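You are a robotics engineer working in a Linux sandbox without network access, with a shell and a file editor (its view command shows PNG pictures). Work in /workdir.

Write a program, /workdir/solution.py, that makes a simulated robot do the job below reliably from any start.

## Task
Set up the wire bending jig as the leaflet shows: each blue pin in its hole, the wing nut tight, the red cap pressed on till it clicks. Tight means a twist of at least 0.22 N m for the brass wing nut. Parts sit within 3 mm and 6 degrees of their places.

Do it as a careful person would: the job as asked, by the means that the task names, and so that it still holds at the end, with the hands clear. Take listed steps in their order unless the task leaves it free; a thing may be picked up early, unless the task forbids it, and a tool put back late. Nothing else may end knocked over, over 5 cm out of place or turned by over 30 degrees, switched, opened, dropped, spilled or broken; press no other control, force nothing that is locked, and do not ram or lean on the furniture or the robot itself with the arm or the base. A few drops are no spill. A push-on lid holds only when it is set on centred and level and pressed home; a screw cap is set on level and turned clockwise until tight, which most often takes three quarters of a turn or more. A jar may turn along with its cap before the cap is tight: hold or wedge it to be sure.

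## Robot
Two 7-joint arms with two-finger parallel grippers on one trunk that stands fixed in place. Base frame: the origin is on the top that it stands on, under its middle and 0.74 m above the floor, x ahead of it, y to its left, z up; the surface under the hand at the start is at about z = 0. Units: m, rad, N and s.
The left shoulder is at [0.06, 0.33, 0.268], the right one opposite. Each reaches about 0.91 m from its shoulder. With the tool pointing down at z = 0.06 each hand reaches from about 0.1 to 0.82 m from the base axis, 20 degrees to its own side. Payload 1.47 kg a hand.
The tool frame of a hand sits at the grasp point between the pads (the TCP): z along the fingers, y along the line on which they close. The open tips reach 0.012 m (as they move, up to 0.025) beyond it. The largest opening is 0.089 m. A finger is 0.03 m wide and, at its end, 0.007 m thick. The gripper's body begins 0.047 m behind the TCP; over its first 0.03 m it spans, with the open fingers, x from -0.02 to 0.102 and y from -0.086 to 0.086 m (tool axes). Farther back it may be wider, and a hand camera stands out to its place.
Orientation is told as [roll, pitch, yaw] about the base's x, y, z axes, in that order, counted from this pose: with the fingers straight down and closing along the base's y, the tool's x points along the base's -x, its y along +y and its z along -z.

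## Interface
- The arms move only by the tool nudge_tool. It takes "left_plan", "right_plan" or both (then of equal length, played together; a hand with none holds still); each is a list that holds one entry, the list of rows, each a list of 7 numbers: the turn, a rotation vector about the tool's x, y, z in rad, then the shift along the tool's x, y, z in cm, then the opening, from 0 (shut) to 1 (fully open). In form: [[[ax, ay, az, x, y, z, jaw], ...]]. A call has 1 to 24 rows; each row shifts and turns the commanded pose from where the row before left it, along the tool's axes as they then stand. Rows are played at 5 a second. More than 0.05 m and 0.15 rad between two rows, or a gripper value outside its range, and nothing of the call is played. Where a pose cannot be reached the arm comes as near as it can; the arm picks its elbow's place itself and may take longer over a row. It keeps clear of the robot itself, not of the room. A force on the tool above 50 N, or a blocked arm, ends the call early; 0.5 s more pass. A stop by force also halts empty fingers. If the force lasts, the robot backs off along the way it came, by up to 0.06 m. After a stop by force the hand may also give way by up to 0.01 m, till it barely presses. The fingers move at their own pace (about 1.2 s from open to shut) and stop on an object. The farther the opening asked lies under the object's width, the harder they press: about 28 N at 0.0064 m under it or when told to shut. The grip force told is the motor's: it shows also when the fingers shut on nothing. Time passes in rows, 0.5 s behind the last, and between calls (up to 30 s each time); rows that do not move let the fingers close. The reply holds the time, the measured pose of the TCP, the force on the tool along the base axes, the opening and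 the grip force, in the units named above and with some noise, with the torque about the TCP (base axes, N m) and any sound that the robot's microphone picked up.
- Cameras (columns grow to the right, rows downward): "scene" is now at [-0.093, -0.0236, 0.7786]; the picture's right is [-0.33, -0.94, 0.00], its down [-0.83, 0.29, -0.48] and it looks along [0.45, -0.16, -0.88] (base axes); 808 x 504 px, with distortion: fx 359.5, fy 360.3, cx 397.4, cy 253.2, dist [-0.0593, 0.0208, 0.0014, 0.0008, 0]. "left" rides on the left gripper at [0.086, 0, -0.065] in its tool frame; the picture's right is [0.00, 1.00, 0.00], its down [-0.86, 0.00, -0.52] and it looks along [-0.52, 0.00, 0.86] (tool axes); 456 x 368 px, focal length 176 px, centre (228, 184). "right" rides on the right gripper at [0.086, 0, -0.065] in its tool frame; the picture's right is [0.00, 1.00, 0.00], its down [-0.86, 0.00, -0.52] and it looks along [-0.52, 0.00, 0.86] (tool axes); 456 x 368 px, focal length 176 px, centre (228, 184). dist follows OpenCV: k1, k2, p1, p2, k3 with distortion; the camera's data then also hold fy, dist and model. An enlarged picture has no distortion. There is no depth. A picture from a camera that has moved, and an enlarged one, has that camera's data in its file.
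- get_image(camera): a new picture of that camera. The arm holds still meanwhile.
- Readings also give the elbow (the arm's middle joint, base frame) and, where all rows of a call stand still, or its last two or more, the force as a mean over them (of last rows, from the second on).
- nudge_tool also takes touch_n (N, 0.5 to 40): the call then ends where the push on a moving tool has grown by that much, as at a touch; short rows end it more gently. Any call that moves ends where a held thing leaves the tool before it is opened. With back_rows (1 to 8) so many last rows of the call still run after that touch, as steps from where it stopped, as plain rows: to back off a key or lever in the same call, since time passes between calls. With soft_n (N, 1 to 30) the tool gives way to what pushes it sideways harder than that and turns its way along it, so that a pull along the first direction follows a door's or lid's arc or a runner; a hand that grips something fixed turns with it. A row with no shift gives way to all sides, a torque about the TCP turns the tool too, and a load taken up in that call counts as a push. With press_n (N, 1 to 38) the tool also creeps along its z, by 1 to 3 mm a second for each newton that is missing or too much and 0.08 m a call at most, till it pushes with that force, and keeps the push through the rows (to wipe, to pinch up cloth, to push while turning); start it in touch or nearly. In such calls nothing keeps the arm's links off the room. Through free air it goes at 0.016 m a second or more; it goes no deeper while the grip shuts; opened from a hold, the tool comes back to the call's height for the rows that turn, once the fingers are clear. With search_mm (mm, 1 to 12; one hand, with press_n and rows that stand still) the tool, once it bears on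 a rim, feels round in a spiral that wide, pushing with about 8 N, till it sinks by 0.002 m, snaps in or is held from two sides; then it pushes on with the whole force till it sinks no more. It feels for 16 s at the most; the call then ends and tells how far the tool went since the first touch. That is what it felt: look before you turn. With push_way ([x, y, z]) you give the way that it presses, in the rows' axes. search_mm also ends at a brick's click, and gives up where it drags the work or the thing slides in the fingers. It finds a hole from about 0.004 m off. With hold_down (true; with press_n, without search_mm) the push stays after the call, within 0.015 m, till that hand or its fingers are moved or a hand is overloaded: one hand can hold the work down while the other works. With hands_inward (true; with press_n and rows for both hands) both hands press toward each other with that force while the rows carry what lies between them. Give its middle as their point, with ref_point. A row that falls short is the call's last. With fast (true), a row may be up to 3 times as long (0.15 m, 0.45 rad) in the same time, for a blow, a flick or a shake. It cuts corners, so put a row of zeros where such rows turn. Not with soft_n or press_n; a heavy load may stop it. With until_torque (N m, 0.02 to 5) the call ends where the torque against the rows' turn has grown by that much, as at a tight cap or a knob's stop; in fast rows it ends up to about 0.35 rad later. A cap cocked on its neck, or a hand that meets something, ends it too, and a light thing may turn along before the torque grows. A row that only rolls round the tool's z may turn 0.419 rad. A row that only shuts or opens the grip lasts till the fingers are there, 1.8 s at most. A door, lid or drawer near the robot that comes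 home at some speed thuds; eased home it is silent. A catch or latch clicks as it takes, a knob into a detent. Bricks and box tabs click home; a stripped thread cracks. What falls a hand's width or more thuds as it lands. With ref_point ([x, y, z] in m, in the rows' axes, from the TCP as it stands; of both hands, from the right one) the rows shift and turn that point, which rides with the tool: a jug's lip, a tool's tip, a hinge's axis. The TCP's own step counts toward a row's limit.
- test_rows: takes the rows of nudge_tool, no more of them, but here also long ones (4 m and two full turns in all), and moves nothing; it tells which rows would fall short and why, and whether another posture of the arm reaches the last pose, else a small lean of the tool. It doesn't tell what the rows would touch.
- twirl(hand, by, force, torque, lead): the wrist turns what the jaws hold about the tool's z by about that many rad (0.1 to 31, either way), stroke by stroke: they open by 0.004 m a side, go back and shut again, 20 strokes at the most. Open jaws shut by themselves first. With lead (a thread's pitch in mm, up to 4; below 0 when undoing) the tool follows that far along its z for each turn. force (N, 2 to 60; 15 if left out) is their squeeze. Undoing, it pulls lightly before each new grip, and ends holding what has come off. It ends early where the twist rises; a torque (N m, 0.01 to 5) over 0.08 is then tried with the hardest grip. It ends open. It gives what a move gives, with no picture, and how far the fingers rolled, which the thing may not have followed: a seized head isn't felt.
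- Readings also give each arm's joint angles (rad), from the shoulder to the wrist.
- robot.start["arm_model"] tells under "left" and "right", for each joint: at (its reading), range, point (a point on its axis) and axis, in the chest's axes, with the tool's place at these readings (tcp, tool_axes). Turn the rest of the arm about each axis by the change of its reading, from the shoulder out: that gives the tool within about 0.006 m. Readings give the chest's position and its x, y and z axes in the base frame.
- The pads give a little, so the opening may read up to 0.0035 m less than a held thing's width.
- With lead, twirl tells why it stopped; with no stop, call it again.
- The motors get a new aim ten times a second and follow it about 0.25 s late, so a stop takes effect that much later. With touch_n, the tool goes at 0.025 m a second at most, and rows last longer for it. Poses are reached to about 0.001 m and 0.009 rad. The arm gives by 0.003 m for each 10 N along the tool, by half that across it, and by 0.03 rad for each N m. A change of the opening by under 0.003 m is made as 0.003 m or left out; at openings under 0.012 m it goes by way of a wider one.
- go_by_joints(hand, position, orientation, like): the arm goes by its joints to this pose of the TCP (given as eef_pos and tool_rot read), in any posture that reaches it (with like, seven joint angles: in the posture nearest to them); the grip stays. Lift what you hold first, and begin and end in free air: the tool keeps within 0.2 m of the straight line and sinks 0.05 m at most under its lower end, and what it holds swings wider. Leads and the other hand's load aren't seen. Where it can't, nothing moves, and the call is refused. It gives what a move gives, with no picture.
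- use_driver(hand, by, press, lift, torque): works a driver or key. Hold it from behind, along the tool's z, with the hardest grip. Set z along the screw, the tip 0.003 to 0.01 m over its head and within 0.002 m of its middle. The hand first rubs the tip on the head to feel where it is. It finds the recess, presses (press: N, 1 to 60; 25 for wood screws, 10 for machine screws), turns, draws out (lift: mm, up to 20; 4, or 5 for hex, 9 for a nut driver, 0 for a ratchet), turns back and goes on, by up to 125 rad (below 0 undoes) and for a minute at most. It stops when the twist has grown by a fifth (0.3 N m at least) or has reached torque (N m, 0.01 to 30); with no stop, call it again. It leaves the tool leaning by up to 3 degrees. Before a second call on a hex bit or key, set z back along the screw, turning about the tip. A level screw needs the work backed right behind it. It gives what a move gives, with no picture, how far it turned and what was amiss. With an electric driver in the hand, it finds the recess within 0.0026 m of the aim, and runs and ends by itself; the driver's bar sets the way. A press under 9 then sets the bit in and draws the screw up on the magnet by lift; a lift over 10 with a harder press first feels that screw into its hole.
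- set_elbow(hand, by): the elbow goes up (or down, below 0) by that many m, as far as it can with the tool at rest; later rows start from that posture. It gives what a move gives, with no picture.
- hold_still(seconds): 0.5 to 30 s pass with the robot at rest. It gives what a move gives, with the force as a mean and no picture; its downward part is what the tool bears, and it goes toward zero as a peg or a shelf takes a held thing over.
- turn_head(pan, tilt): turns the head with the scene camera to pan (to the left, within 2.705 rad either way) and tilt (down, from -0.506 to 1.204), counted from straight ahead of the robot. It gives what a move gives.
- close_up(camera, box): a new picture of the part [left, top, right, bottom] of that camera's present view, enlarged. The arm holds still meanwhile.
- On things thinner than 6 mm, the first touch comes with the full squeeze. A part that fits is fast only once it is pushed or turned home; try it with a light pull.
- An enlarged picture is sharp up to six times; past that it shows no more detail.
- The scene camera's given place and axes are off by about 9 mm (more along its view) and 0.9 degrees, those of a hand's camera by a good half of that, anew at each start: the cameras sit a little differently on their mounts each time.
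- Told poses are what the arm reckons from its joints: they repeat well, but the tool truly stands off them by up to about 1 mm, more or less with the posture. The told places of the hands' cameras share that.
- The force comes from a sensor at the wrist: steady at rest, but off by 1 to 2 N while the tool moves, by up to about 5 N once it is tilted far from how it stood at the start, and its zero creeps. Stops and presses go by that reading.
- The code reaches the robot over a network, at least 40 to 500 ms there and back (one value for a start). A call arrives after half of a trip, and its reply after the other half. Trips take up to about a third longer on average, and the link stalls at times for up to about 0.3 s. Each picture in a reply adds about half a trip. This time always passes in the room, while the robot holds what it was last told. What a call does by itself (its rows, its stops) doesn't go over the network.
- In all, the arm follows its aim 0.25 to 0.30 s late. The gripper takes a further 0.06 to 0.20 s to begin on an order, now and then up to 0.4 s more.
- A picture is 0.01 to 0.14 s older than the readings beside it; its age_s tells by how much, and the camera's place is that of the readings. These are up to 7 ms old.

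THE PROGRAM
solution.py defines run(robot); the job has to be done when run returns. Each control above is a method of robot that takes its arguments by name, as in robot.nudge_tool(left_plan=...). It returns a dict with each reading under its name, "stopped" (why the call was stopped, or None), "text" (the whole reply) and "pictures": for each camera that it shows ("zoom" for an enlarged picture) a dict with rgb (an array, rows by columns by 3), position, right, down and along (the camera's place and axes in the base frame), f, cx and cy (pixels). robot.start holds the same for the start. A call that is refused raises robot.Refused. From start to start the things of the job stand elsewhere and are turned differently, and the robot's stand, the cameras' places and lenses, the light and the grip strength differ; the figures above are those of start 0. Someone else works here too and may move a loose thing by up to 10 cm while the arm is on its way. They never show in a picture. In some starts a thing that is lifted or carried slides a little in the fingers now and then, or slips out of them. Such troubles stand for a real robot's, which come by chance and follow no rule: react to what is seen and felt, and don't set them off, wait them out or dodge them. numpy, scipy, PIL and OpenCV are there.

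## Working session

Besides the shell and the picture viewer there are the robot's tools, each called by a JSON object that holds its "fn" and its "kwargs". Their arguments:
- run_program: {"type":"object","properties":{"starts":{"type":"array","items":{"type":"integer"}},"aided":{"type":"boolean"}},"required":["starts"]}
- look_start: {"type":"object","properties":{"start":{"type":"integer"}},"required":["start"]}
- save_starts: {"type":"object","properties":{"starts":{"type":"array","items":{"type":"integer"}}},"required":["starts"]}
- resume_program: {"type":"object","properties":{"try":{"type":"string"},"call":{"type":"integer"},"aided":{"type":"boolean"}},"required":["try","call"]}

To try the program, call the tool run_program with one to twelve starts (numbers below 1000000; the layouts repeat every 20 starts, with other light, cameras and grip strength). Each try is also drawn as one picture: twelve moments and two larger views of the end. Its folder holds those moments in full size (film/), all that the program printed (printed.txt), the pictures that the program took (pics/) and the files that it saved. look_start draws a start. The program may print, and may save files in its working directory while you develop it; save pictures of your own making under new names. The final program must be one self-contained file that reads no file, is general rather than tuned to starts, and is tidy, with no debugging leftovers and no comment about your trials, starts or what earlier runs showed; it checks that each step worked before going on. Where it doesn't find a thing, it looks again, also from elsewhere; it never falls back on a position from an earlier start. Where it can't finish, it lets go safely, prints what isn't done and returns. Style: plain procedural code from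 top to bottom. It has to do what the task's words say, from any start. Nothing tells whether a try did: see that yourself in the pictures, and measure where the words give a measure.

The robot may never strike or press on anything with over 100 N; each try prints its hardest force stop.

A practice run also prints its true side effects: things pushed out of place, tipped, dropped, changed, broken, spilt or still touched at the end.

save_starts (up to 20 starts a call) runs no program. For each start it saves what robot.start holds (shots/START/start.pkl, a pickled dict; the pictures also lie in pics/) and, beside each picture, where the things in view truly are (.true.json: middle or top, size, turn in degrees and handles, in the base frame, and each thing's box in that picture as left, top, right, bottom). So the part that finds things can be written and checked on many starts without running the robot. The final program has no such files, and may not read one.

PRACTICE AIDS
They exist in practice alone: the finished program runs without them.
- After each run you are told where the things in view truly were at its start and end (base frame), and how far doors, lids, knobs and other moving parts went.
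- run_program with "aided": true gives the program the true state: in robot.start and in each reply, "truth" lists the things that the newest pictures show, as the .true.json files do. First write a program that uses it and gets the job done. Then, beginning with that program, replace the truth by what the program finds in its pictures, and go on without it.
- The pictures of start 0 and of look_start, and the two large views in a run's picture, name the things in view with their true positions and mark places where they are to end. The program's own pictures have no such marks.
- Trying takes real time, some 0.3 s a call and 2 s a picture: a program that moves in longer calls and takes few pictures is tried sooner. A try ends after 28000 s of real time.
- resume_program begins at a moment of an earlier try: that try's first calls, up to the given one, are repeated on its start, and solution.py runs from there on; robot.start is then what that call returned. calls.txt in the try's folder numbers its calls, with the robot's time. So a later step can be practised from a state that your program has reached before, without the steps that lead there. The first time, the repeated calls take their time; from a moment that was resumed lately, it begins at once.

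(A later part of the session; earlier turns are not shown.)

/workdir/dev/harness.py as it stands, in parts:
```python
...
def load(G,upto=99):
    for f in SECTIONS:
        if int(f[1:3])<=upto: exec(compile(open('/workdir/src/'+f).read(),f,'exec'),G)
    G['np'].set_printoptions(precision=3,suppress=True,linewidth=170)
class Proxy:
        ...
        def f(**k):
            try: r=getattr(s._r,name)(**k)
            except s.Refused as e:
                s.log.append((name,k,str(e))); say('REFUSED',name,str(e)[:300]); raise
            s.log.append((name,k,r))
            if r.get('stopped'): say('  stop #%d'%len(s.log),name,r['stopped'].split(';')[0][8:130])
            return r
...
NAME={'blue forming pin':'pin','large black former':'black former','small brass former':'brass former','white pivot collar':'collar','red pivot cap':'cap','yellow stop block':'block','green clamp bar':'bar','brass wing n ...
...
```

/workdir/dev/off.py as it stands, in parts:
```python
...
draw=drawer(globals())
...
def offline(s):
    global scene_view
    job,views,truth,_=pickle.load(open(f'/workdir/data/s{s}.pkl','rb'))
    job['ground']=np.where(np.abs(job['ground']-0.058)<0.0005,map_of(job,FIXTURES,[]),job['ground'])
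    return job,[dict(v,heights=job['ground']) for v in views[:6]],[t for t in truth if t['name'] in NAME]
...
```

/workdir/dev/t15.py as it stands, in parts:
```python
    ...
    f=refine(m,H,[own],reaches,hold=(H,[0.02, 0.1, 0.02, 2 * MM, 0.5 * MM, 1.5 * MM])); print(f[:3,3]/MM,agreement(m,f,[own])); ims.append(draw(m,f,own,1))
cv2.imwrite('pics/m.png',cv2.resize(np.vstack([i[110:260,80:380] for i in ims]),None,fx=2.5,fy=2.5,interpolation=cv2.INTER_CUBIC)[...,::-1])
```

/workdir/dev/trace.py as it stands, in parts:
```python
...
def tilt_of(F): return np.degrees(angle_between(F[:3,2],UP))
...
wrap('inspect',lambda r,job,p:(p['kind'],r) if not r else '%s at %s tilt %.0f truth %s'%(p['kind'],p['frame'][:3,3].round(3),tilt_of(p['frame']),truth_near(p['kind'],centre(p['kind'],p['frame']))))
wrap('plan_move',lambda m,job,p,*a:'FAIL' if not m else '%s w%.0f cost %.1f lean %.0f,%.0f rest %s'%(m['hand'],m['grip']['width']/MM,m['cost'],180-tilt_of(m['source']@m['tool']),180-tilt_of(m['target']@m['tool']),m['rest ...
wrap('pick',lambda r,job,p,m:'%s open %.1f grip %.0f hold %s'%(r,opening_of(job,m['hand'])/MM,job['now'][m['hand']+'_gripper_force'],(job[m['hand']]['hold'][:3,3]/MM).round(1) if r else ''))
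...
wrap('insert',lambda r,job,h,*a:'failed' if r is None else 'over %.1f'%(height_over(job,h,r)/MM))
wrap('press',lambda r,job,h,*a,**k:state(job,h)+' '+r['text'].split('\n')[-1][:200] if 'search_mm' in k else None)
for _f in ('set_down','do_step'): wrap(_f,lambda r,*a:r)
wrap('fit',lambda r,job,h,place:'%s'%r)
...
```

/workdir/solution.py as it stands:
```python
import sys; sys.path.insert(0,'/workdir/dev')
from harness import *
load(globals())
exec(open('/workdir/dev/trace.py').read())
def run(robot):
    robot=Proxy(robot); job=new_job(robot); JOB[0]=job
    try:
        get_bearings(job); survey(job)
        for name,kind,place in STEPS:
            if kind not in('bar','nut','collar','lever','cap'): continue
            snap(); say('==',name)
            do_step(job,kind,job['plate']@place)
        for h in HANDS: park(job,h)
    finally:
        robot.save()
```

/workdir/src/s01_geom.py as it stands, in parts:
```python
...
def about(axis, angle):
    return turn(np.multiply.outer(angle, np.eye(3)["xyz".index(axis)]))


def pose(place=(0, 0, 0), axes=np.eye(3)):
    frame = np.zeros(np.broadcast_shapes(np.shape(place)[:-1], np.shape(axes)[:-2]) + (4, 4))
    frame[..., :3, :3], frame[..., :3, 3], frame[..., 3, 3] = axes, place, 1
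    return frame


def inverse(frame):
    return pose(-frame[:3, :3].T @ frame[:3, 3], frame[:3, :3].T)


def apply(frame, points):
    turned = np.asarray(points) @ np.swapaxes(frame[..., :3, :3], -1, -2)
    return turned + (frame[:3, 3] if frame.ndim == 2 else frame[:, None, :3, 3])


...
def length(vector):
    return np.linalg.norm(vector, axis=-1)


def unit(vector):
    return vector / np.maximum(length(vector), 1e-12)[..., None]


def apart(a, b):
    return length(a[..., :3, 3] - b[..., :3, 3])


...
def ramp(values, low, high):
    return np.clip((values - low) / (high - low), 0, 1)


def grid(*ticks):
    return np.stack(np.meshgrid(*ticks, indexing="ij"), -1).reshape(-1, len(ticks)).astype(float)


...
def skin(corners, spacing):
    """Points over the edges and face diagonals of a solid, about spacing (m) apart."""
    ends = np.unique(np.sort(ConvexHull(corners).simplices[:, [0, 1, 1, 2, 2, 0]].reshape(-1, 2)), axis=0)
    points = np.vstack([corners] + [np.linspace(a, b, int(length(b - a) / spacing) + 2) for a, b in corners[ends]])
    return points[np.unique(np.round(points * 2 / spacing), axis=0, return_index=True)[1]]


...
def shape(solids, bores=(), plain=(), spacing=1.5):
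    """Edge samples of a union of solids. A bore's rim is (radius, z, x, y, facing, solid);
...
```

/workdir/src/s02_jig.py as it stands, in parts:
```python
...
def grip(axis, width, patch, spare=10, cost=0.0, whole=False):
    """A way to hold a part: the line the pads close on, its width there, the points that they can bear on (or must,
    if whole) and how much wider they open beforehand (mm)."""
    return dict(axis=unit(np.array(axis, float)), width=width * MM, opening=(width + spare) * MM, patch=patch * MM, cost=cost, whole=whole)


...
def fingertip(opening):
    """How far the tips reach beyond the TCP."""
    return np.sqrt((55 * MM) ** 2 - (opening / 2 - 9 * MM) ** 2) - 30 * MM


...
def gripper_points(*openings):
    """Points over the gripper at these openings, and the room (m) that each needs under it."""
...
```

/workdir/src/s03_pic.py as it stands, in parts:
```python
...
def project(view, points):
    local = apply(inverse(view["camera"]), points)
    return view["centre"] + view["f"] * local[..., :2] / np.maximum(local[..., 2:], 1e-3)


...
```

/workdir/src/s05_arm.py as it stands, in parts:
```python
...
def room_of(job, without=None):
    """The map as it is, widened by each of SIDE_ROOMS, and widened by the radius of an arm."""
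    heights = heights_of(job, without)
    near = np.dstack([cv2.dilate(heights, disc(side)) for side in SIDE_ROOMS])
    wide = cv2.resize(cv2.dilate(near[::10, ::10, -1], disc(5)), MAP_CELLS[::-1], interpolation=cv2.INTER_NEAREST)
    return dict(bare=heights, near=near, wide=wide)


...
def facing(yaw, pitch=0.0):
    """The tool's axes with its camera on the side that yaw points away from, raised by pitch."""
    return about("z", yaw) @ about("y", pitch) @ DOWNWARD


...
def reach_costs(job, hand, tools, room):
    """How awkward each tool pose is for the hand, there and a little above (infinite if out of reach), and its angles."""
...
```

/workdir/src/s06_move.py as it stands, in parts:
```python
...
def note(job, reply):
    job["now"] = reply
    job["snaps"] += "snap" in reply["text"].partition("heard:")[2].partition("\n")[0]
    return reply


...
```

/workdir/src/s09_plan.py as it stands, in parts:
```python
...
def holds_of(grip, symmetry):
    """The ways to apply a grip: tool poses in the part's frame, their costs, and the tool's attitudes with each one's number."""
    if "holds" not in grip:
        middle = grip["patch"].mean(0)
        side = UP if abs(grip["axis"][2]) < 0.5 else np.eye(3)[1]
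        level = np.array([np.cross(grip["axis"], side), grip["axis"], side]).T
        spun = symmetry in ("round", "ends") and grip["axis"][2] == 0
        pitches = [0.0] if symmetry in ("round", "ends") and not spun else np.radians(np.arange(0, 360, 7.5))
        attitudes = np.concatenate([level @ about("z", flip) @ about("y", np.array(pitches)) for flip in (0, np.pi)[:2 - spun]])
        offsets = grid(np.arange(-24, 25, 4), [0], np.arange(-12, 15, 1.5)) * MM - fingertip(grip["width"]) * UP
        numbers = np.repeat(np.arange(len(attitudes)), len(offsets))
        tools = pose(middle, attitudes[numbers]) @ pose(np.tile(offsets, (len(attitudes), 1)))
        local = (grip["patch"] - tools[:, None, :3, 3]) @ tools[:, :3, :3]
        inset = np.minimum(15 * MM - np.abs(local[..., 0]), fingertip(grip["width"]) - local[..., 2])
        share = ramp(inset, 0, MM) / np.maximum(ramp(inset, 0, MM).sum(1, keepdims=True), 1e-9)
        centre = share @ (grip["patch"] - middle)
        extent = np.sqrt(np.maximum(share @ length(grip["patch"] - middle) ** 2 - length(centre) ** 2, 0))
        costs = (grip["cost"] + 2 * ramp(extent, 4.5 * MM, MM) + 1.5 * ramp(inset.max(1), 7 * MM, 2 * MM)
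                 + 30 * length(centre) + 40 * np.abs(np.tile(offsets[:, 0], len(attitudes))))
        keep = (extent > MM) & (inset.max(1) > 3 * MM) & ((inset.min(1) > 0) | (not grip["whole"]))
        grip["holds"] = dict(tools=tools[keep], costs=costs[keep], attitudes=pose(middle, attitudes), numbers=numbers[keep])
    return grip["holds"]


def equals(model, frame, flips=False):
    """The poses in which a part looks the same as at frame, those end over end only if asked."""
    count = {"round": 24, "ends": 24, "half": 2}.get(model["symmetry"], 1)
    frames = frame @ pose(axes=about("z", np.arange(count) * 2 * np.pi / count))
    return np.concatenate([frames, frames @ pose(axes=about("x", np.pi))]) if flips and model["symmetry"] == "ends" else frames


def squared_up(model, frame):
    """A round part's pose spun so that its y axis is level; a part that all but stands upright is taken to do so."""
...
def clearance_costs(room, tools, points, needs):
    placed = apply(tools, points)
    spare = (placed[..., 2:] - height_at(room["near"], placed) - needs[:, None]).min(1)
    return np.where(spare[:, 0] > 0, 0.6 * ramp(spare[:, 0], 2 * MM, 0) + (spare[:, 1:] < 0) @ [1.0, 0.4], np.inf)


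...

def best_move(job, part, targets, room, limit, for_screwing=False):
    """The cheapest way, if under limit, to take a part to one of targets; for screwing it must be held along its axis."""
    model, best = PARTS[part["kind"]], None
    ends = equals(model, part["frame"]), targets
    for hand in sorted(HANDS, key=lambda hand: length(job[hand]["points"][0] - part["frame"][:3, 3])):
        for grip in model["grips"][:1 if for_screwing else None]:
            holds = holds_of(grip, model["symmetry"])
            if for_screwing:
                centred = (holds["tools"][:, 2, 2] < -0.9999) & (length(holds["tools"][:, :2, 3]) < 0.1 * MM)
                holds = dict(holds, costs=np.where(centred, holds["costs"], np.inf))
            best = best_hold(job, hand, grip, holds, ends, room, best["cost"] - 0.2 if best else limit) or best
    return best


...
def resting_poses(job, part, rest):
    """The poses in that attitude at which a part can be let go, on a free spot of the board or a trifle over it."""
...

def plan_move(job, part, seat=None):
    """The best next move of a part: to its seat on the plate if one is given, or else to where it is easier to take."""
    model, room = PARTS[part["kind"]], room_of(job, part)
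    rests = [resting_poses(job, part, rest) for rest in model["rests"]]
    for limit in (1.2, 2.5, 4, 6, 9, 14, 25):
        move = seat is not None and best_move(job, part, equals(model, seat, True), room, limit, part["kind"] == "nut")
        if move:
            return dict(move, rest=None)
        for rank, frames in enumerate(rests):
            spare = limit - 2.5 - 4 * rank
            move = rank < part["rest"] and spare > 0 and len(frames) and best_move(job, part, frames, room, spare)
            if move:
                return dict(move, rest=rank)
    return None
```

```bash
cd /workdir && python - <<'E'
import pickle
st,log=pickle.load(open('runs/023_start30/log.pkl','rb'))
for i in (277,281):
    n,k,r=log[i]
    print(i+1,n,{a:(b if 'plan' not in a else (len(b[0]),b[0][0])) for a,b in k.items()}); print(r['text'])
print(list(r.keys()))
print(log[-1][2]['text'])
E
tail -5 runs/023_start30/calls.txt; grep -n "" runs/023_start30/calls.txt | sed -n 215,232p | cut -c1-200
```

```text
278 nudge_tool {'right_plan': (23, [0.0, 0.0, 0.13669565217391302, -0.0, 0.0, 0.0, 0.0]), 'until_torque': 0.3}
t: 512.1
left_eef_pos: [-0.0087, 0.8546, 0.2241]
left_tool_rot: [0.082, -0.049, -1.434]
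left_contact_force: [0.1, 0.2, 0.2]
left_wrist_torque: [-0.02, 0.04, 0.0]
left_opening: 0.0888
left_gripper_force: 0.0
left_joint angles: [0.988, -0.265, -2.669, 1.744, -0.038, 1.208, 0.031]
left_elbow: [0.0128, 0.4451, 0.5389]
right_eef_pos: [0.3255, 0.0899, 0.076]
right_tool_rot: [0.0, -0.003, 2.756]
right_contact_force: [0.7, -1.1, -0.7]
right_wrist_torque: [0.07, 0.01, -0.25]
right_opening: 0.016
right_gripper_force: 27.3
right_joint angles: [0.888, 0.309, 0.12, 2.122, -0.051, 0.714, 1.426]
right_elbow: [0.1419, -0.2191, 0.5309]
right joints allow a turn about the tool's z of: [1.745, -5.061]
chest position: [-0.0001, -0.0001, 0.268]
chest axes: [[1.0, 0.0, 0.0], [0.0, 1.0, 0.0], [0.0, 0.0, 1.0]]
head pan, tilt: [0.0, 1.068]
stopped in row 20 (right hand): the torque grew by the amount asked; the commanded pose is now the measured one
282 nudge_tool {'right_plan': (20, [0.0, 0.0, 0.030000000000000023, 0.0, 0.0, 0.0, 0.0]), 'until_torque': 0.3}
t: 519.0
left_eef_pos: [-0.0087, 0.8546, 0.2241]
left_tool_rot: [0.082, -0.049, -1.434]
left_contact_force: [0.1, 0.3, 0.1]
left_wrist_torque: [-0.03, 0.02, 0.0]
left_opening: 0.0888
left_gripper_force: 0.1
left_joint angles: [0.988, -0.265, -2.669, 1.744, -0.038, 1.208, 0.031]
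left_elbow: [0.0128, 0.4451, 0.5389]
right_eef_pos: [0.3251, 0.0899, 0.076]
right_tool_rot: [0.0, 0.002, 2.675]
right_contact_force: [-0.6, -0.2, -0.7]
right_wrist_torque: [0.01, -0.03, -0.05]
right_opening: 0.0156
right_gripper_force: 27.7
right_joint angles: [0.902, 0.307, 0.108, 2.124, -0.051, 0.712, 1.511]
right_elbow: [0.1411, -0.218, 0.531]
right joints allow a turn about the tool's z of: [1.745, -5.236]
chest position: [-0.0001, -0.0001, 0.268]
chest axes: [[1.0, 0.0, 0.0], [0.0, 1.0, 0.0], [0.0, 0.0, 1.0]]
head pan, tilt: [0.0, 1.068]
stopped in row 5 (right hand): the torque grew by the amount asked; the commanded pose is now the measured one
['stopped', 'text', 't', 'left_eef_pos', 'left_tool_rot', 'left_contact_force', 'left_wrist_torque', 'left_opening', 'left_gripper_force', 'left_joint angles', 'left_elbow', 'right_eef_pos', 'right_tool_rot', 'right_contact_force', 'right_wrist_torque', 'right_opening', 'right_gripper_force', 'right_joint angles', 'right_elbow', "right joints allow a turn about the tool's z of", 'chest position', 'chest axes', 'head pan, tilt', 'stopped in row 5 (right hand)', 'truth', 'pictures']
t: 582.7
left_eef_pos: [-0.0088, 0.8546, 0.2241]
left_tool_rot: [0.082, -0.049, -1.434]
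left_contact_force: [0.1, 0.4, 0.0]
left_mean force: [0.18, 0.37, 0.04]
left_wrist_torque: [-0.04, 0.01, 0.0]
left_opening: 0.0888
left_gripper_force: 0.1
left_joint angles: [0.984, -0.265, -2.665, 1.744, -0.04, 1.208, 0.031]
left_elbow: [0.0128, 0.4451, 0.5389]
right_eef_pos: [0.4338, -0.05, 0.064]
right_tool_rot: [-0.009, 0.012, 2.339]
right_contact_force: [0.2, -0.4, 0.2]
right_mean force: [0.15, -0.6, 5.63]
right_wrist_torque: [0.06, 0.02, 0.0]
right_opening: 0.026
right_gripper_force: 28.0
right_joint angles: [0.674, 0.248, -0.028, 2.258, -0.007, 0.627, 1.456]
right_elbow: [0.1572, -0.2549, 0.5389]
right joints allow a turn about the tool's z of: [1.745, -5.236]
the right tool went since the first touch: [-0.0015, -0.0003, -0.0006]
chest position: [-0.0001, -0.0001, 0.268]
chest axes: [[1.0, 0.0001, 0.0], [-0.0001, 1.0, 0.0], [0.0, 0.0, 1.0]]
head pan, tilt: [0.0, 1.068]
stopped in row 3 (right hand): it sank and bears again, or is held from two sides; the commanded pose is now the measured one
310 568.0 s hold_still
311 568.1 s close_up
312 569.2 s nudge_tool
313 571.3 s nudge_tool
314 582.7 s nudge_tool
215:215 361.8 s hold_still
216:216 362.0 s close_up
217:217 364.1 s nudge_tool
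218:218 365.0 s nudge_tool
219:219 367.6 s nudge_tool
220:220 369.8 s nudge_tool
221:221 371.4 s nudge_tool
222:222 373.4 s nudge_tool
223:223 374.3 s nudge_tool
224:224 376.6 s nudge_tool
225:225 378.7 s nudge_tool
226:226 383.4 s nudge_tool
227:227 385.3 s nudge_tool
228:228 386.2 s nudge_tool
229:229 388.5 s nudge_tool
230:230 390.6 s nudge_tool
231:231 395.9 s nudge_tool
232:232 397.9 s nudge_tool
```

```bash
cd /workdir && for d in runs/015_start2* runs/016_start3[0-3] runs/02[0-3]*; do echo $d $(stat -c %y $d/solution.py | cut -c12-19) $(stat -c %y $d/log.pkl 2>/dev/null | cut -c12-19) $(stat -c %y $d/film.png | cut -c12-19) $(tail -1 $d/calls.txt); done; df -h /workdir | tail -1; du -sh runs; python - <<'E'
import pickle
st,log=pickle.load(open('runs/023_start30/log.pkl','rb'))
for t in log[291][2]['truth']:
    if 'nut' in t['name'] or 'bar' in t['name']: print(t)
E
```

```text
runs/015_start20 22:06:32 22:07:36 00:00:00 46 66.9 s close_up
runs/015_start21 22:06:30 22:07:34 00:00:00 47 67.3 s close_up
runs/015_start22 22:06:41 22:07:48 00:00:00 48 73.9 s close_up
runs/015_start23 22:06:31 22:07:41 00:00:00 48 70.2 s close_up
runs/015_start24 22:06:51 22:07:48 00:00:00 46 58.3 s close_up
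runs/015_start25 22:06:31 22:07:38 00:00:00 48 69.1 s close_up
runs/015_start26 22:06:53 22:07:55 00:00:00 46 70.0 s close_up
runs/015_start27 22:06:43 22:07:54 00:00:00 46 82.2 s close_up
runs/015_start28 22:06:43 22:07:49 00:00:00 46 70.1 s close_up
runs/015_start29 22:06:42 22:07:42 00:00:00 47 62.9 s close_up
runs/016_start30 22:08:40 22:09:40 00:00:00 46 68.5 s close_up
runs/016_start31 22:09:00 22:09:57 00:00:00 47 66.1 s close_up
runs/016_start32 22:08:50 22:09:59 00:00:00 46 87.0 s close_up
runs/016_start33 22:09:00 22:10:02 00:00:00 46 75.0 s close_up
runs/020_start7 00:03:27 00:10:20 00:00:00 298 588.9 s nudge_tool
runs/021_start7 00:11:49 00:16:01 00:00:00 319 647.2 s nudge_tool
runs/022_start30 00:20:01 00:23:30 00:00:00 141 234.7 s close_up
runs/022_start36 00:20:01 00:35:08 00:00:00 473 889.4 s go_by_joints
runs/023_start30 00:51:31 01:04:47 00:00:00 314 582.7 s nudge_tool
runs/023_start36 00:51:31 01:00:24 00:00:00 280 474.1 s nudge_tool
/dev/vda        252G  6.3G   75G   8% /
2.7G	runs
{'name': 'green clamp bar', 'centre': [0.325, 0.077, 0.037], 'size': [0.052, 0.02, 0.023], 'yaw': -90.0, 'tilt': 0, 'foot_top_z': [0.026, 0.049]}
{'name': 'brass wing nut', 'centre': [0.325, 0.09, 0.059], 'size': [0.04, 0.017, 0.021], 'yaw': 175.0, 'tilt': 0, 'foot_top_z': [0.049, 0.07]}
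```

```bash
cd /workdir && grep -i "nut" truth20.txt | head -30; head -30 truth20.txt; cat dev/t11.py dev/off.py dev/both.sh dev/rv.py
```

```text
   nut [0.151, -0.361, 0.01] -177.0 90 [-0.006, 0.026] 
   nut [0.14, -0.191, 0.008] 179.0 90 [0.0, 0.017] 
   nut [0.289, -0.252, 0.022] 17.0 90 [0.008, 0.036] 
   nut [0.206, -0.209, 0.011] 135.0 74 [-0.009, 0.03] 
   nut [0.194, -0.383, 0.008] 63.0 90 [0.0, 0.017] 
   nut [0.172, -0.259, 0.008] 0.0 90 [0.0, 0.017] 
   nut [0.249, -0.267, 0.022] 10.0 90 [0.014, 0.031] 
   nut [0.183, -0.204, 0.008] -43.0 90 [0.0, 0.017] 
   nut [0.193, -0.199, 0.008] -110.0 90 [0.0, 0.017] 
   nut [0.287, -0.261, 0.022] -80.0 90 [0.014, 0.031] 
   nut [0.177, -0.327, 0.008] -68.0 90 [0.0, 0.017] 
   nut [0.202, -0.176, 0.01] 159.0 81 [-0.008, 0.027] 
   nut [0.174, -0.308, 0.008] -103.0 90 [0.0, 0.017] 
   nut [0.157, -0.22, 0.01] 67.0 76 [-0.008, 0.029] 
   nut [0.198, -0.424, 0.008] -150.0 90 [-0.006, 0.022] 
   nut [0.172, -0.282, 0.008] 64.0 90 [0.0, 0.017] 
   nut [0.294, -0.252, 0.022] 93.0 90 [0.014, 0.031] 
   nut [0.2, -0.175, 0.01] -9.0 90 [-0.006, 0.026] 
   nut [0.197, -0.279, 0.008] -47.0 125 [-0.005, 0.02] 
start 0
   leaflet [0.631, -0.103, 0.133] -90.0 0 [0.0, 0.265] 
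   board [0.365, -0.12, 0.014] -90.0 0 [0.0, 0.028] 
   lever [0.45, -0.395, 0.028] 0.0 0 [0.022, 0.034] 
   pin [0.376, 0.265, 0.034] -137.0 0 [0.014, 0.054] 
   pin [0.392, 0.191, 0.034] -89.0 0 [0.014, 0.054] 
   pin [0.409, 0.278, 0.034] 177.0 0 [0.014, 0.054] 
   pin [0.45, 0.065, 0.034] -90.0 0 [0.014, 0.054] 
   pin [0.495, 0.1, 0.034] 132.0 0 [0.014, 0.054] 
   plate [0.385, -0.12, 0.041] -90.0 0 [0.014, 0.067] 
   bar [0.207, -0.333, 0.014] -131.0 10 [-0.002, 0.03] 
   black [0.225, -0.142, 0.022] -179.0 0 [0.014, 0.03] 
   black [0.341, 0.151, 0.022] 65.0 0 [0.014, 0.03] 
   brass [0.27, -0.029, 0.022] -11.0 0 [0.014, 0.03] 
   collar [0.355, -0.287, 0.019] 41.0 0 [0.014, 0.024] 
   block [0.197, 0.134, 0.015] 177.0 0 [0.0, 0.03] 
start 1
   leaflet [0.594, 0.039, 0.133] -92.0 0 [0.0, 0.265] 
   lever [0.4, -0.345, 0.028] 0.0 0 [0.022, 0.034] 
   pin [0.317, 0.358, 0.034] -84.0 0 [0.014, 0.054] 
   pin [0.438, 0.233, 0.034] 100.0 0 [0.014, 0.054] 
   pin [0.44, 0.195, 0.034] 92.0 0 [0.014, 0.054] 
   pin [0.455, -0.136, 0.034] -142.0 0 [0.014, 0.054] 
   pin [0.463, 0.148, 0.034] 75.0 0 [0.014, 0.054] 
   nut [0.151, -0.361, 0.01] -177.0 90 [-0.006, 0.026] 
   plate [0.335, -0.07, 0.041] -90.0 0 [0.014, 0.067] 
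   bar [0.176, -0.285, 0.024] -122.0 90 [0.014, 0.034] 
   black [0.21, 0.057, 0.022] -88.0 0 [0.014, 0.03] 
   black [0.211, 0.133, 0.022] -127.0 0 [0.014, 0.03] 
   cap [0.29, -0.387, 0.022] -38.0 0 [0.014, 0.03] 
exec(open('/workdir/dev/off.py').read())
for s in sys.argv[1:]:
    job,views,truth=offline(s); job['parts']=[dict(p,rest=np.inf) for p in pickle.load(open(f'data/p{s}.pkl','rb'))]
    out=[]
    for p,(name,kind,place) in zip(job['parts'],STEPS):
        if p['frame'] is None: continue
        assert p['kind']==kind or 'former' in kind
        m=PARTS[p['kind']]; F=p['frame']
        if p['kind']=='lever': F=job['plate']@pose((0.065,-0.3435,-0.008),about('z',np.pi/2))
        if tilt_of(F)<5: F=pose(F[:3,3],turn(np.cross(F[:3,2],UP))@F[:3,:3])
        p['frame']=squared_up(m,F); txt=p['kind'][:5]+'%.0f'%tilt_of(p['frame'])
        if p['kind']!=kind: place=[q for _,k,q in STEPS if k==p['kind']][-1]
        t=time.time()
        for it in range(4):
            mv=plan_move(job,p,job['plate']@place)
            if not mv: txt+=' FAIL'; break
            txt+=' %s%.1f(%.0f,%.0f)%s'%(mv['hand'][0],mv['cost'],180-tilt_of(mv['source']@mv['tool']),180-tilt_of(mv['target']@mv['tool']),'' if mv['rest'] is None else '>r%d'%mv['rest'])
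            p['frame']=squared_up(m,mv['target'] if p['kind']=='nut' and mv['rest']==1 else shifted(mv['target'],-(apply(mv['target'],m['corners'])[:,2].min()-BOARD_TOP)*UP))
            if mv['rest'] is None: break
            p['rest']=mv['rest']
        p['frame']=job['plate']@place
        if it or not mv or mv['cost']>2.5 or len(sys.argv)==2: out.append(txt+' %.0fs'%(time.time()-t))
    print(s,' | '.join(out),flush=True)
import sys,glob; sys.path.insert(0,'/workdir/dev')
from harness import *
load(globals())
draw=drawer(globals())
KINDS=['block','bar','nut']+['pin']*5+['black former']*2+['brass former','collar','lever','cap']
def offline(s):
    global scene_view
    job,views,truth,_=pickle.load(open(f'/workdir/data/s{s}.pkl','rb'))
    job['ground']=np.where(np.abs(job['ground']-0.058)<0.0005,map_of(job,FIXTURES,[]),job['ground'])
    return job,[dict(v,heights=job['ground']) for v in views[:6]],[t for t in truth if t['name'] in NAME]
def centre_of(p):
    c=apply(p['frame'],PARTS[p['kind']]['corners']); return (c.min(0)+c.max(0))/2
def tilt_of(F): return np.degrees(angle_between(F[:3,2],UP))
export OMP_NUM_THREADS=1
(python $1 20 21 22 23 24 25 26 27 28 29 > /tmp/a.txt 2>&1 &  python $1 30 31 32 33 34 35 36 37 38 39 >/tmp/b.txt 2>&1; wait); cat /tmp/a.txt /tmp/b.txt | sed 's/np.float64//g'
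exec(open('/workdir/dev/off.py').read())
import gzip
def open_run(run):
    d=glob.glob('/workdir/runs/'+run+'*')[0]
    s,log=pickle.load(open(d+'/log.pkl','rb')); job=pickle.load(gzip.open(sorted(glob.glob(d+'/job*.pkz'),key=os.path.getmtime)[0])); return job,log
def view_at(job,log,call):
    n,k,r=log[call-1]; h=k['camera']; job['now']=log[call-2][2]; tool=tool_of(job,h)
    v=make_view(r['pictures']['zoom'],job[h],tool@LENS); v['blockers']=[faces(apply(tool,s)) for s in finger_solids(opening_of(job,h))[:4]]
    v['tool']=tool; v['hand']=h; v['opening']=opening_of(job,h); v['truth']=r.get('truth'); return v
```

```bash
cd /workdir && python - <<'E'
import re
def sub(path,a,b,count=1):
    s=open(path).read(); assert a in s,(path,a); open(path,'w').write(s.replace(a,b,count))
sub('src/s06_move.py','''job["snaps"] += "snap" in reply["text"].partition("heard:")[2].partition("\\n")[0]''','''job["snaps"] += "snap" in str(reply.get("heard"))''')
sub('src/s09_plan.py','''        side = UP if abs(grip["axis"][2]) < 0.5 else np.eye(3)[1]
        level = np.array([np.cross(grip["axis"], side), grip["axis"], side]).T
''','''        side = unit(np.cross(grip["axis"], UP if abs(grip["axis"][2]) < 0.5 else np.eye(3)[1]))
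        level = np.array([side, grip["axis"], np.cross(side, grip["axis"])]).T
''')
sub('src/s09_plan.py','''def equals(model''','''def makeshift_grips(model, frame):
    """Grips on level lines all round a part as it lies, wherever the pads would touch it nearly opposite each other."""
    points, grips = np.vstack([skin(solid, 2 * MM) for solid in model["solids"]]), []
    heights = points @ frame[2, :3]
    points = points[heights > heights.min() + 4 * MM]
    for yaw in np.radians(np.arange(0, 180, 15)):
        axes = frame[:3, :3].T @ about("z", yaw)
        local = points @ axes / MM
        low, high = local[:, 1].min(), local[:, 1].max()
        first, second = (local[np.abs(local[:, 1] - end) < 0.7] * [1, 0, 1] for end in (low, high))
        skews = length(first[:, None] - second)
        off_centre = length((first[:, None] + second) / 2 - local.mean(0) * [1, 0, 1])
        i, j = np.unravel_index((skews + 0.3 * off_centre).argmin(), skews.shape)
        if skews[i, j] < 0.4 * (high - low) and high - low < 70:
            patch = np.vstack([contact + grid([-1, 1], [(low + high) / 2], [-1, 1]) for contact in (first[i], second[j])])
            grips.append(grip(axes[:, 1], high - low, patch @ axes.T, 12, 5 * skews[i, j] / (high - low), whole=True))
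    return grips


def equals(model''')
sub('src/s09_plan.py','''def best_move(job, part, targets, room, limit, for_screwing=False):
    """The cheapest way, if under limit, to take a part to one of targets; for screwing it must be held along its axis."""
    model, best = PARTS[part["kind"]], None
    ends = equals(model, part["frame"]), targets
    for hand in sorted(HANDS, key=lambda hand: length(job[hand]["points"][0] - part["frame"][:3, 3])):
''','''def best_move(job, model, source, targets, room, limit, for_screwing=False):
    """The cheapest way, if under limit, to take a part to one of targets; for screwing it must be held along its axis."""
    ends, best = (equals(model, source), targets), None
    for hand in sorted(HANDS, key=lambda hand: length(job[hand]["points"][0] - source[:3, 3])):
''')
s=open('src/s09_plan.py').read()
s=s[:s.index('def plan_move')]+'''def plan_move(job, part, seat=None):
    """The best next move of a part: to its seat on the plate if one is given, or else to where it is easier to take,
    in the best attitude that can be had or, at worst, just as it lies."""
    model, source, room = PARTS[part["kind"]], part["frame"], room_of(job, part)
    ways = [(model, resting_poses(job, part, rest)) for rest in model["rests"]]
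    ways.append((dict(model, symmetry="none", grips=makeshift_grips(model, source)), resting_poses(job, part, source[:3, :3])))
    for limit in (1.2, 2.5, 4, 6, 9, 14, 18, 27):
        move = seat is not None and best_move(job, model, source, equals(model, seat, True), room, limit, part["kind"] == "nut")
        if move:
            return dict(move, rest=None)
        for rank, (how, frames) in enumerate(ways):
            spare = limit - 2.5 - 4 * rank
            move = rank < part["rest"] and spare > 0 and len(frames) and best_move(job, how, source, frames, room, spare)
            if move:
                return dict(move, rest=rank)
    return None
'''
open('src/s09_plan.py','w').write(s)
sub('dev/trace.py',"r['text'].split('\\n')[-1][:200]","job['now']['text'].split('\\n')[-1][:200]")
E
cat > dev/t16.py <<'E'
exec(open('/workdir/dev/off.py').read())
for s in sys.argv[1:]:
    job,views,truth=offline(s); job['parts']=[dict(p,rest=np.inf) for p in pickle.load(open(f'data/p{s}.pkl','rb'))]
    out=[]
    for p,(name,kind,place) in zip(job['parts'],STEPS):
        if p['frame'] is None: continue
        m=PARTS[p['kind']]; F=p['frame']
        if kind=='nut' or (kind=='block' and s in('23','24')) or (kind=='pin' and s=='33' and tilt_of(F)>20):
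            p['frame']=squared_up(m,F); t=time.time()
            mv=plan_move(job,p,job['plate']@place)
            txt='%s %s tilt %.0f roll %.0f'%(kind,F[:3,3].round(3),tilt_of(F),np.degrees(np.arcsin(F[2,0])))
            txt+=' FAIL' if not mv else ' %s w%.0f c%.1f(%.0f,%.0f) r%s'%(mv['hand'][0],mv['grip']['width']/MM,mv['cost'],180-tilt_of(mv['source']@mv['tool']),180-tilt_of(mv['target']@mv['tool']),mv['rest'])
            out.append(txt+' %.0fs'%(time.time()-t))
        p['frame']=job['plate']@place
    print(s,' | '.join(out),flush=True)
E
time sh dev/both.sh dev/t16.py
```

```text
20 nut [ 0.2   -0.422  0.01 ] tilt 79 roll 24 r w36 c6.7(21,21) r2 3s
21 nut [ 0.152 -0.366  0.01 ] tilt 91 roll -25 FAIL 3s
22 nut [ 0.141 -0.196  0.008] tilt 91 roll 2 l w21 c3.9(6,7) r1 2s
23 block [0.202 0.415 0.017] tilt 96 roll -68 FAIL 9s | nut [ 0.288 -0.248  0.023] tilt 90 roll 18 r w21 c2.7(3,15) r1 2s
24 block [0.231 0.294 0.023] tilt 90 roll -89 FAIL 18s | nut [ 0.204 -0.212  0.009] tilt 75 roll -27 FAIL 13s
25 nut [ 0.19  -0.382  0.009] tilt 89 roll 0 r w39 c2.8(22,22) r2 2s
26 nut [ 0.172 -0.255  0.008] tilt 90 roll 1 l w21 c5.6(6,8) r1 1s
27 nut [ 0.249 -0.264  0.022] tilt 90 roll 1 r w40 c7.7(53,38) r0 2s
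28 nut [ 0.187 -0.201  0.008] tilt 92 roll -0 l w40 c3.7(5,8) r1 1s
29 nut [ 0.197 -0.2    0.009] tilt 91 roll -1 l w40 c2.8(1,0) r1 1s
30 nut [ 0.291 -0.26   0.022] tilt 91 roll -0 r w21 c2.4(1,0) r1 1s
31 nut [ 0.181 -0.326  0.008] tilt 90 roll -1 l w40 c6.8(15,15) r1 1s
32 nut [ 0.201 -0.179  0.009] tilt 83 roll -25 l w31 c4.4(5,5) r2 7s
33 nut [ 0.178 -0.309  0.008] tilt 92 roll -0 l w40 c5.9(21,23) r1 1s | pin [0.537 0.003 0.011] tilt 70 roll -70 l w12 c3.6(20,0) r1 3s
34 nut [ 0.154 -0.218  0.009] tilt 75 roll 26 l w38 c6.7(13,13) r2 5s
35 nut [ 0.196 -0.423  0.019] tilt 89 roll 74 r w17 c3.8(22,22) r2 2s
36 nut [ 0.168 -0.281  0.009] tilt 90 roll -0 r w40 c8.1(30,60) r0 2s
37 nut [ 0.29  -0.253  0.022] tilt 90 roll -1 r w21 c2.1(1,0) r1 2s
38 nut [ 0.202 -0.172  0.009] tilt 88 roll 22 FAIL 12s
39 nut [ 0.2   -0.276  0.01 ] tilt 126 roll -0 r w39 c5.1(21,21) r2 4s
real	1m2.373s
user	1m39.672s
sys	0m2.846s
```

```bash
cd /workdir && cat > dev/t17.py <<'E'
exec(open('/workdir/dev/off.py').read())
ims=[]
for s,kind in (('21','nut'),('24','nut'),('38','nut'),('23','block'),('24','block'),('35','nut')):
    job,views,truth=offline(s); job['parts']=[dict(p,rest=np.inf) for p in pickle.load(open(f'data/p{s}.pkl','rb'))]
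    p=next(p for p in job['parts'] if p['kind']==kind)
    v=min(views,key=lambda v:length(project(v,p['frame'][:3,3])-np.array(v['tones'].shape[1::-1])/2))
    c=project(v,p['frame'][:3,3]); im=draw(PARTS[kind],None,v,3)
    a=cv2.getRectSubPix(im,(450,330),tuple(map(float,c*3))); cv2.putText(a,s+kind,(5,20),0,0.7,(255,255,0),2); ims.append(a)
    print(s,kind,apply(inverse(job['plate']),p['frame'][:3,3]).round(3),[(q['kind'],round(float(apart(q['frame'],p['frame'])),3)) for q in job['parts'] if q is not p and q['frame'] is not None and apart(q['frame'],p['frame'])<0.08],[ (t['centre'],t['yaw'],t['tilt'],t['foot_top_z']) for t in truth if NAME[t['name']]==kind])
cv2.imwrite('pics/m.png',np.vstack([np.hstack(ims[:3]),np.hstack(ims[3:])])[...,::-1])
E
python dev/t17.py
```

```text
21 nut [-0.184 -0.296 -0.026] [] [([0.151, -0.361, 0.01], -177.0, 90, [-0.006, 0.026])]
24 nut [-0.181 -0.243 -0.027] [('cap', 0.065)] [([0.206, -0.209, 0.011], 135.0, 74, [-0.009, 0.03])]
38 nut [-0.184 -0.201 -0.027] [] [([0.2, -0.175, 0.01], -9.0, 90, [-0.006, 0.026])]
23 block [-0.183  0.385 -0.019] [] [([0.204, 0.409, 0.019], -180.0, 97, [0.0, 0.038])]
24 block [-0.154  0.263 -0.013] [('black former', 0.066)] [([0.226, 0.289, 0.029], 119.0, 0, [0.014, 0.044])]
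35 nut [-0.189 -0.302 -0.017] [] [([0.198, -0.424, 0.008], -150.0, 90, [-0.006, 0.022])]
```

View /workdir/pics/m.png

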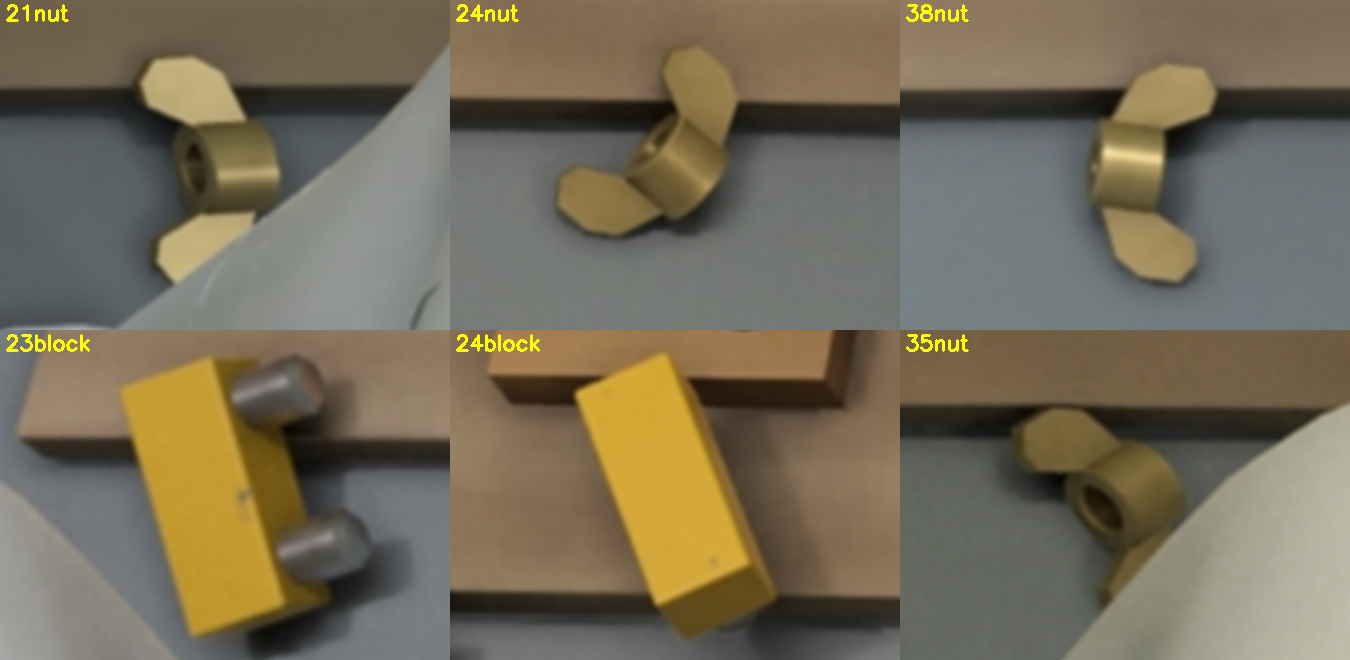

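```bash
cd /workdir && python - <<'E'
s=open('src/s09_plan.py').read()
a=s.index('def makeshift_grips'); b=s.index('def equals(model')
s=s[:a]+s[b:]
s=s.replace('''def best_move(job, model, source, targets, room, limit, for_screwing=False):
    """The cheapest way, if under limit, to take a part to one of targets; for screwing it must be held along its axis."""
    ends, best = (equals(model, source), targets), None
    for hand in sorted(HANDS, key=lambda hand: length(job[hand]["points"][0] - source[:3, 3])):
''','''def best_move(job, part, targets, room, limit, for_screwing=False):
    """The cheapest way, if under limit, to take a part to one of targets; for screwing it must be held along its axis."""
    model, best = PARTS[part["kind"]], None
    ends = equals(model, part["frame"]), targets
    for hand in sorted(HANDS, key=lambda hand: length(job[hand]["points"][0] - part["frame"][:3, 3])):
''')
s=s[:s.index('def plan_move')]+'''def pinches(model, frame):
    """Tool poses all round a part as it lies in which the pads, closing on a level line, touch it opposite each other
    and not with their very rims; also the part's width at each, and each one's cost."""
    points = apply(frame, np.vstack([skin(solid, 2 * MM) for solid in model["solids"]]))
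    offsets, found = grid(np.arange(-24, 25, 2), [0], np.arange(-12, 15, 1.5)) * MM - fingertip(0.02) * UP, []
    for yaw, pitch in np.radians(grid(np.arange(0, 180, 15), np.arange(-45, 46, 15))):
        attitude = pose(points.mean(0), facing(yaw, pitch))
        x, y, z = apply(inverse(attitude), points).T
        inset = np.minimum(15 * MM - np.abs(x - offsets[:, :1]), fingertip(0.02) - z + offsets[:, 2:])
        ends, centres, spreads, flaws = [], [], [], 0
        for side in (y, -y):
            end = np.where(inset > 1.2 * MM, side, -1).max(1)
            touching = (inset > 1.2 * MM) & (side > end[:, None] - 0.6 * MM)
            means = touching @ np.c_[x, z, x * x + z * z] / np.maximum(touching.sum(1, keepdims=True), 1)
            ends.append(end)
            centres.append(means[:, :2])
            spreads.append(np.sqrt(np.maximum(means[:, 2] - length(means[:, :2]) ** 2, 0)))
            flaws = flaws + np.where(np.where(inset > -1.2 * MM, side, -1).max(1) > end + MM, np.inf, 0)
            flaws = flaws + 0.6 * ramp(spreads[-1], 3 * MM, 0) + ramp((touching * inset).max(1), 6 * MM, MM)
        widths = ends[0] + ends[1]
        skews = (length(centres[0] - centres[1]) - spreads[0] - spreads[1]).clip(0) / widths.clip(MM)
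        costs = flaws + 8 * skews + 40 * length(centres[0] + centres[1]) + 0.8 * pitch ** 2
        keep = np.isfinite(costs) & (skews < 0.35) & (widths > 6 * MM) & (widths < 70 * MM)
        tools = attitude @ pose((offsets + np.outer(ends[0] - ends[1], [0, 0.5, 0]))[keep])
        found += [(tools @ pose(axes=about("z", flip)), widths[keep], costs[keep]) for flip in (0, np.pi)]
    return (np.concatenate(column) for column in zip(*found))


def makeshift_move(job, part, room):
    """The best way to take a part that lies too awkwardly for its own grips, only to set it down elsewhere; or None."""
    tools, widths, costs = pinches(PARTS[part["kind"]], part["frame"])
    sizes, best = np.ceil(widths / (4 * MM)) * 4, None
    for size in np.unique(sizes):
        pinch, index = grip((0, 1, 0), size, 0), np.flatnonzero(sizes == size)
        points, needs = gripper_points(pinch["width"] - 4 * MM, pinch["opening"])
        for few in (points[:, 2] > points[:, 2].max() - MM, slice(None)):
            index = index[np.argsort(costs[index])[:8000 if few is not slice(None) else 1500]]
            cramped = clearance_costs(room, tools[index], points[few], needs[few])
            index, cramped = index[np.isfinite(cramped)], cramped[np.isfinite(cramped)]
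        for hand in HANDS if len(index) else ():
            totals = costs[index] + cramped + reach_costs(job, hand, tools[index], room)[0]
            if totals.min() < (best["cost"] if best else np.inf):
                best = dict(cost=totals.min(), hand=hand, grip=pinch, source=part["frame"],
                            tool=inverse(part["frame"]) @ tools[index[totals.argmin()]])
    return best


def plan_move(job, part, seat=None):
    """The best next move of a part: to its seat on the plate if one is given, or else to where it is easier to take."""
    model, room = PARTS[part["kind"]], room_of(job, part)
    rests = [resting_poses(job, part, rest) for rest in model["rests"]]
    for limit in (1.2, 2.5, 4, 6, 9, 14, 25):
        if limit == 25 and part["rest"] == np.inf:
            move = makeshift_move(job, part, room)
            if move:
                return dict(move, rest=len(rests))
        move = seat is not None and best_move(job, part, equals(model, seat, True), room, limit, part["kind"] == "nut")
        if move:
            return dict(move, rest=None)
        for rank, frames in enumerate(rests):
            spare = limit - 2.5 - 4 * rank
            move = rank < part["rest"] and spare > 0 and len(frames) and best_move(job, part, frames, room, spare)
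            if move:
                return dict(move, rest=rank)
    return None
'''
s=s.replace('''        for few in (points[:, 2] > points[:, 2].max() - MM, slice(None)):
            index = index[np.argsort(costs[index])[:8000 if few is not slice(None) else 1500]]
            cramped = clearance_costs(room, tools[index], points[few], needs[few])
            index, cramped = index[np.isfinite(cramped)], cramped[np.isfinite(cramped)]
''','''        tips = points[:, 2] > points[:, 2].max() - MM
        index = index[np.isfinite(clearance_costs(room, tools[index], points[tips], needs[tips]))]
        index = index[np.argsort(costs[index])[:1500]]
        cramped = clearance_costs(room, tools[index], points, needs)
''')
open('src/s09_plan.py','w').write(s)
E
sed -i "s/180-tilt_of(mv\['target'\]@mv\['tool'\])/180-tilt_of(mv.get('target',mv['source'])@mv['tool'])/" dev/t16.py dev/t11.py
sed -i "s/180-tilt_of(m\['target'\]@m\['tool'\])/180-tilt_of(m.get('target',m['source'])@m['tool'])/" dev/trace.py
export OMP_NUM_THREADS=1; (python dev/t16.py 20 21 23 25 32 33 > /tmp/a.txt 2>&1 & python dev/t16.py 24 34 35 38 39 > /tmp/b.txt 2>&1; wait); cat /tmp/a.txt /tmp/b.txt
```

```text
20 nut [ 0.2   -0.422  0.01 ] tilt 79 roll 24 r w16 c3.9(30,30) r2 2s
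21 nut [ 0.152 -0.366  0.01 ] tilt 91 roll -25 r w16 c6.8(30,30) r2 2s
23 block [0.202 0.415 0.017] tilt 96 roll -68 l w36 c1.5(15,15) r2 5s | nut [ 0.288 -0.248  0.023] tilt 90 roll 18 r w21 c2.7(3,15) r1 2s
25 nut [ 0.19  -0.382  0.009] tilt 89 roll 0 r w36 c2.1(30,30) r2 5s
32 nut [ 0.201 -0.179  0.009] tilt 83 roll -25 r w16 c1.3(15,15) r2 2s
33 nut [ 0.178 -0.309  0.008] tilt 92 roll -0 l w40 c5.9(21,23) r1 1s | pin [0.537 0.003 0.011] tilt 70 roll -70 l w12 c3.6(20,0) r1 3s
24 block [0.231 0.294 0.023] tilt 90 roll -89 l w20 c1.2(30,30) r2 7s | nut [ 0.204 -0.212  0.009] tilt 75 roll -27 l w32 c2.6(0,0) r2 1s
34 nut [ 0.154 -0.218  0.009] tilt 75 roll 26 l w12 c3.6(0,0) r2 1s
35 nut [ 0.196 -0.423  0.019] tilt 89 roll 74 r w20 c1.6(30,30) r2 4s
38 nut [ 0.202 -0.172  0.009] tilt 88 roll 22 r w16 c0.9(15,15) r2 2s
39 nut [ 0.2   -0.276  0.01 ] tilt 126 roll -0 r w20 c1.4(30,30) r2 2s
```

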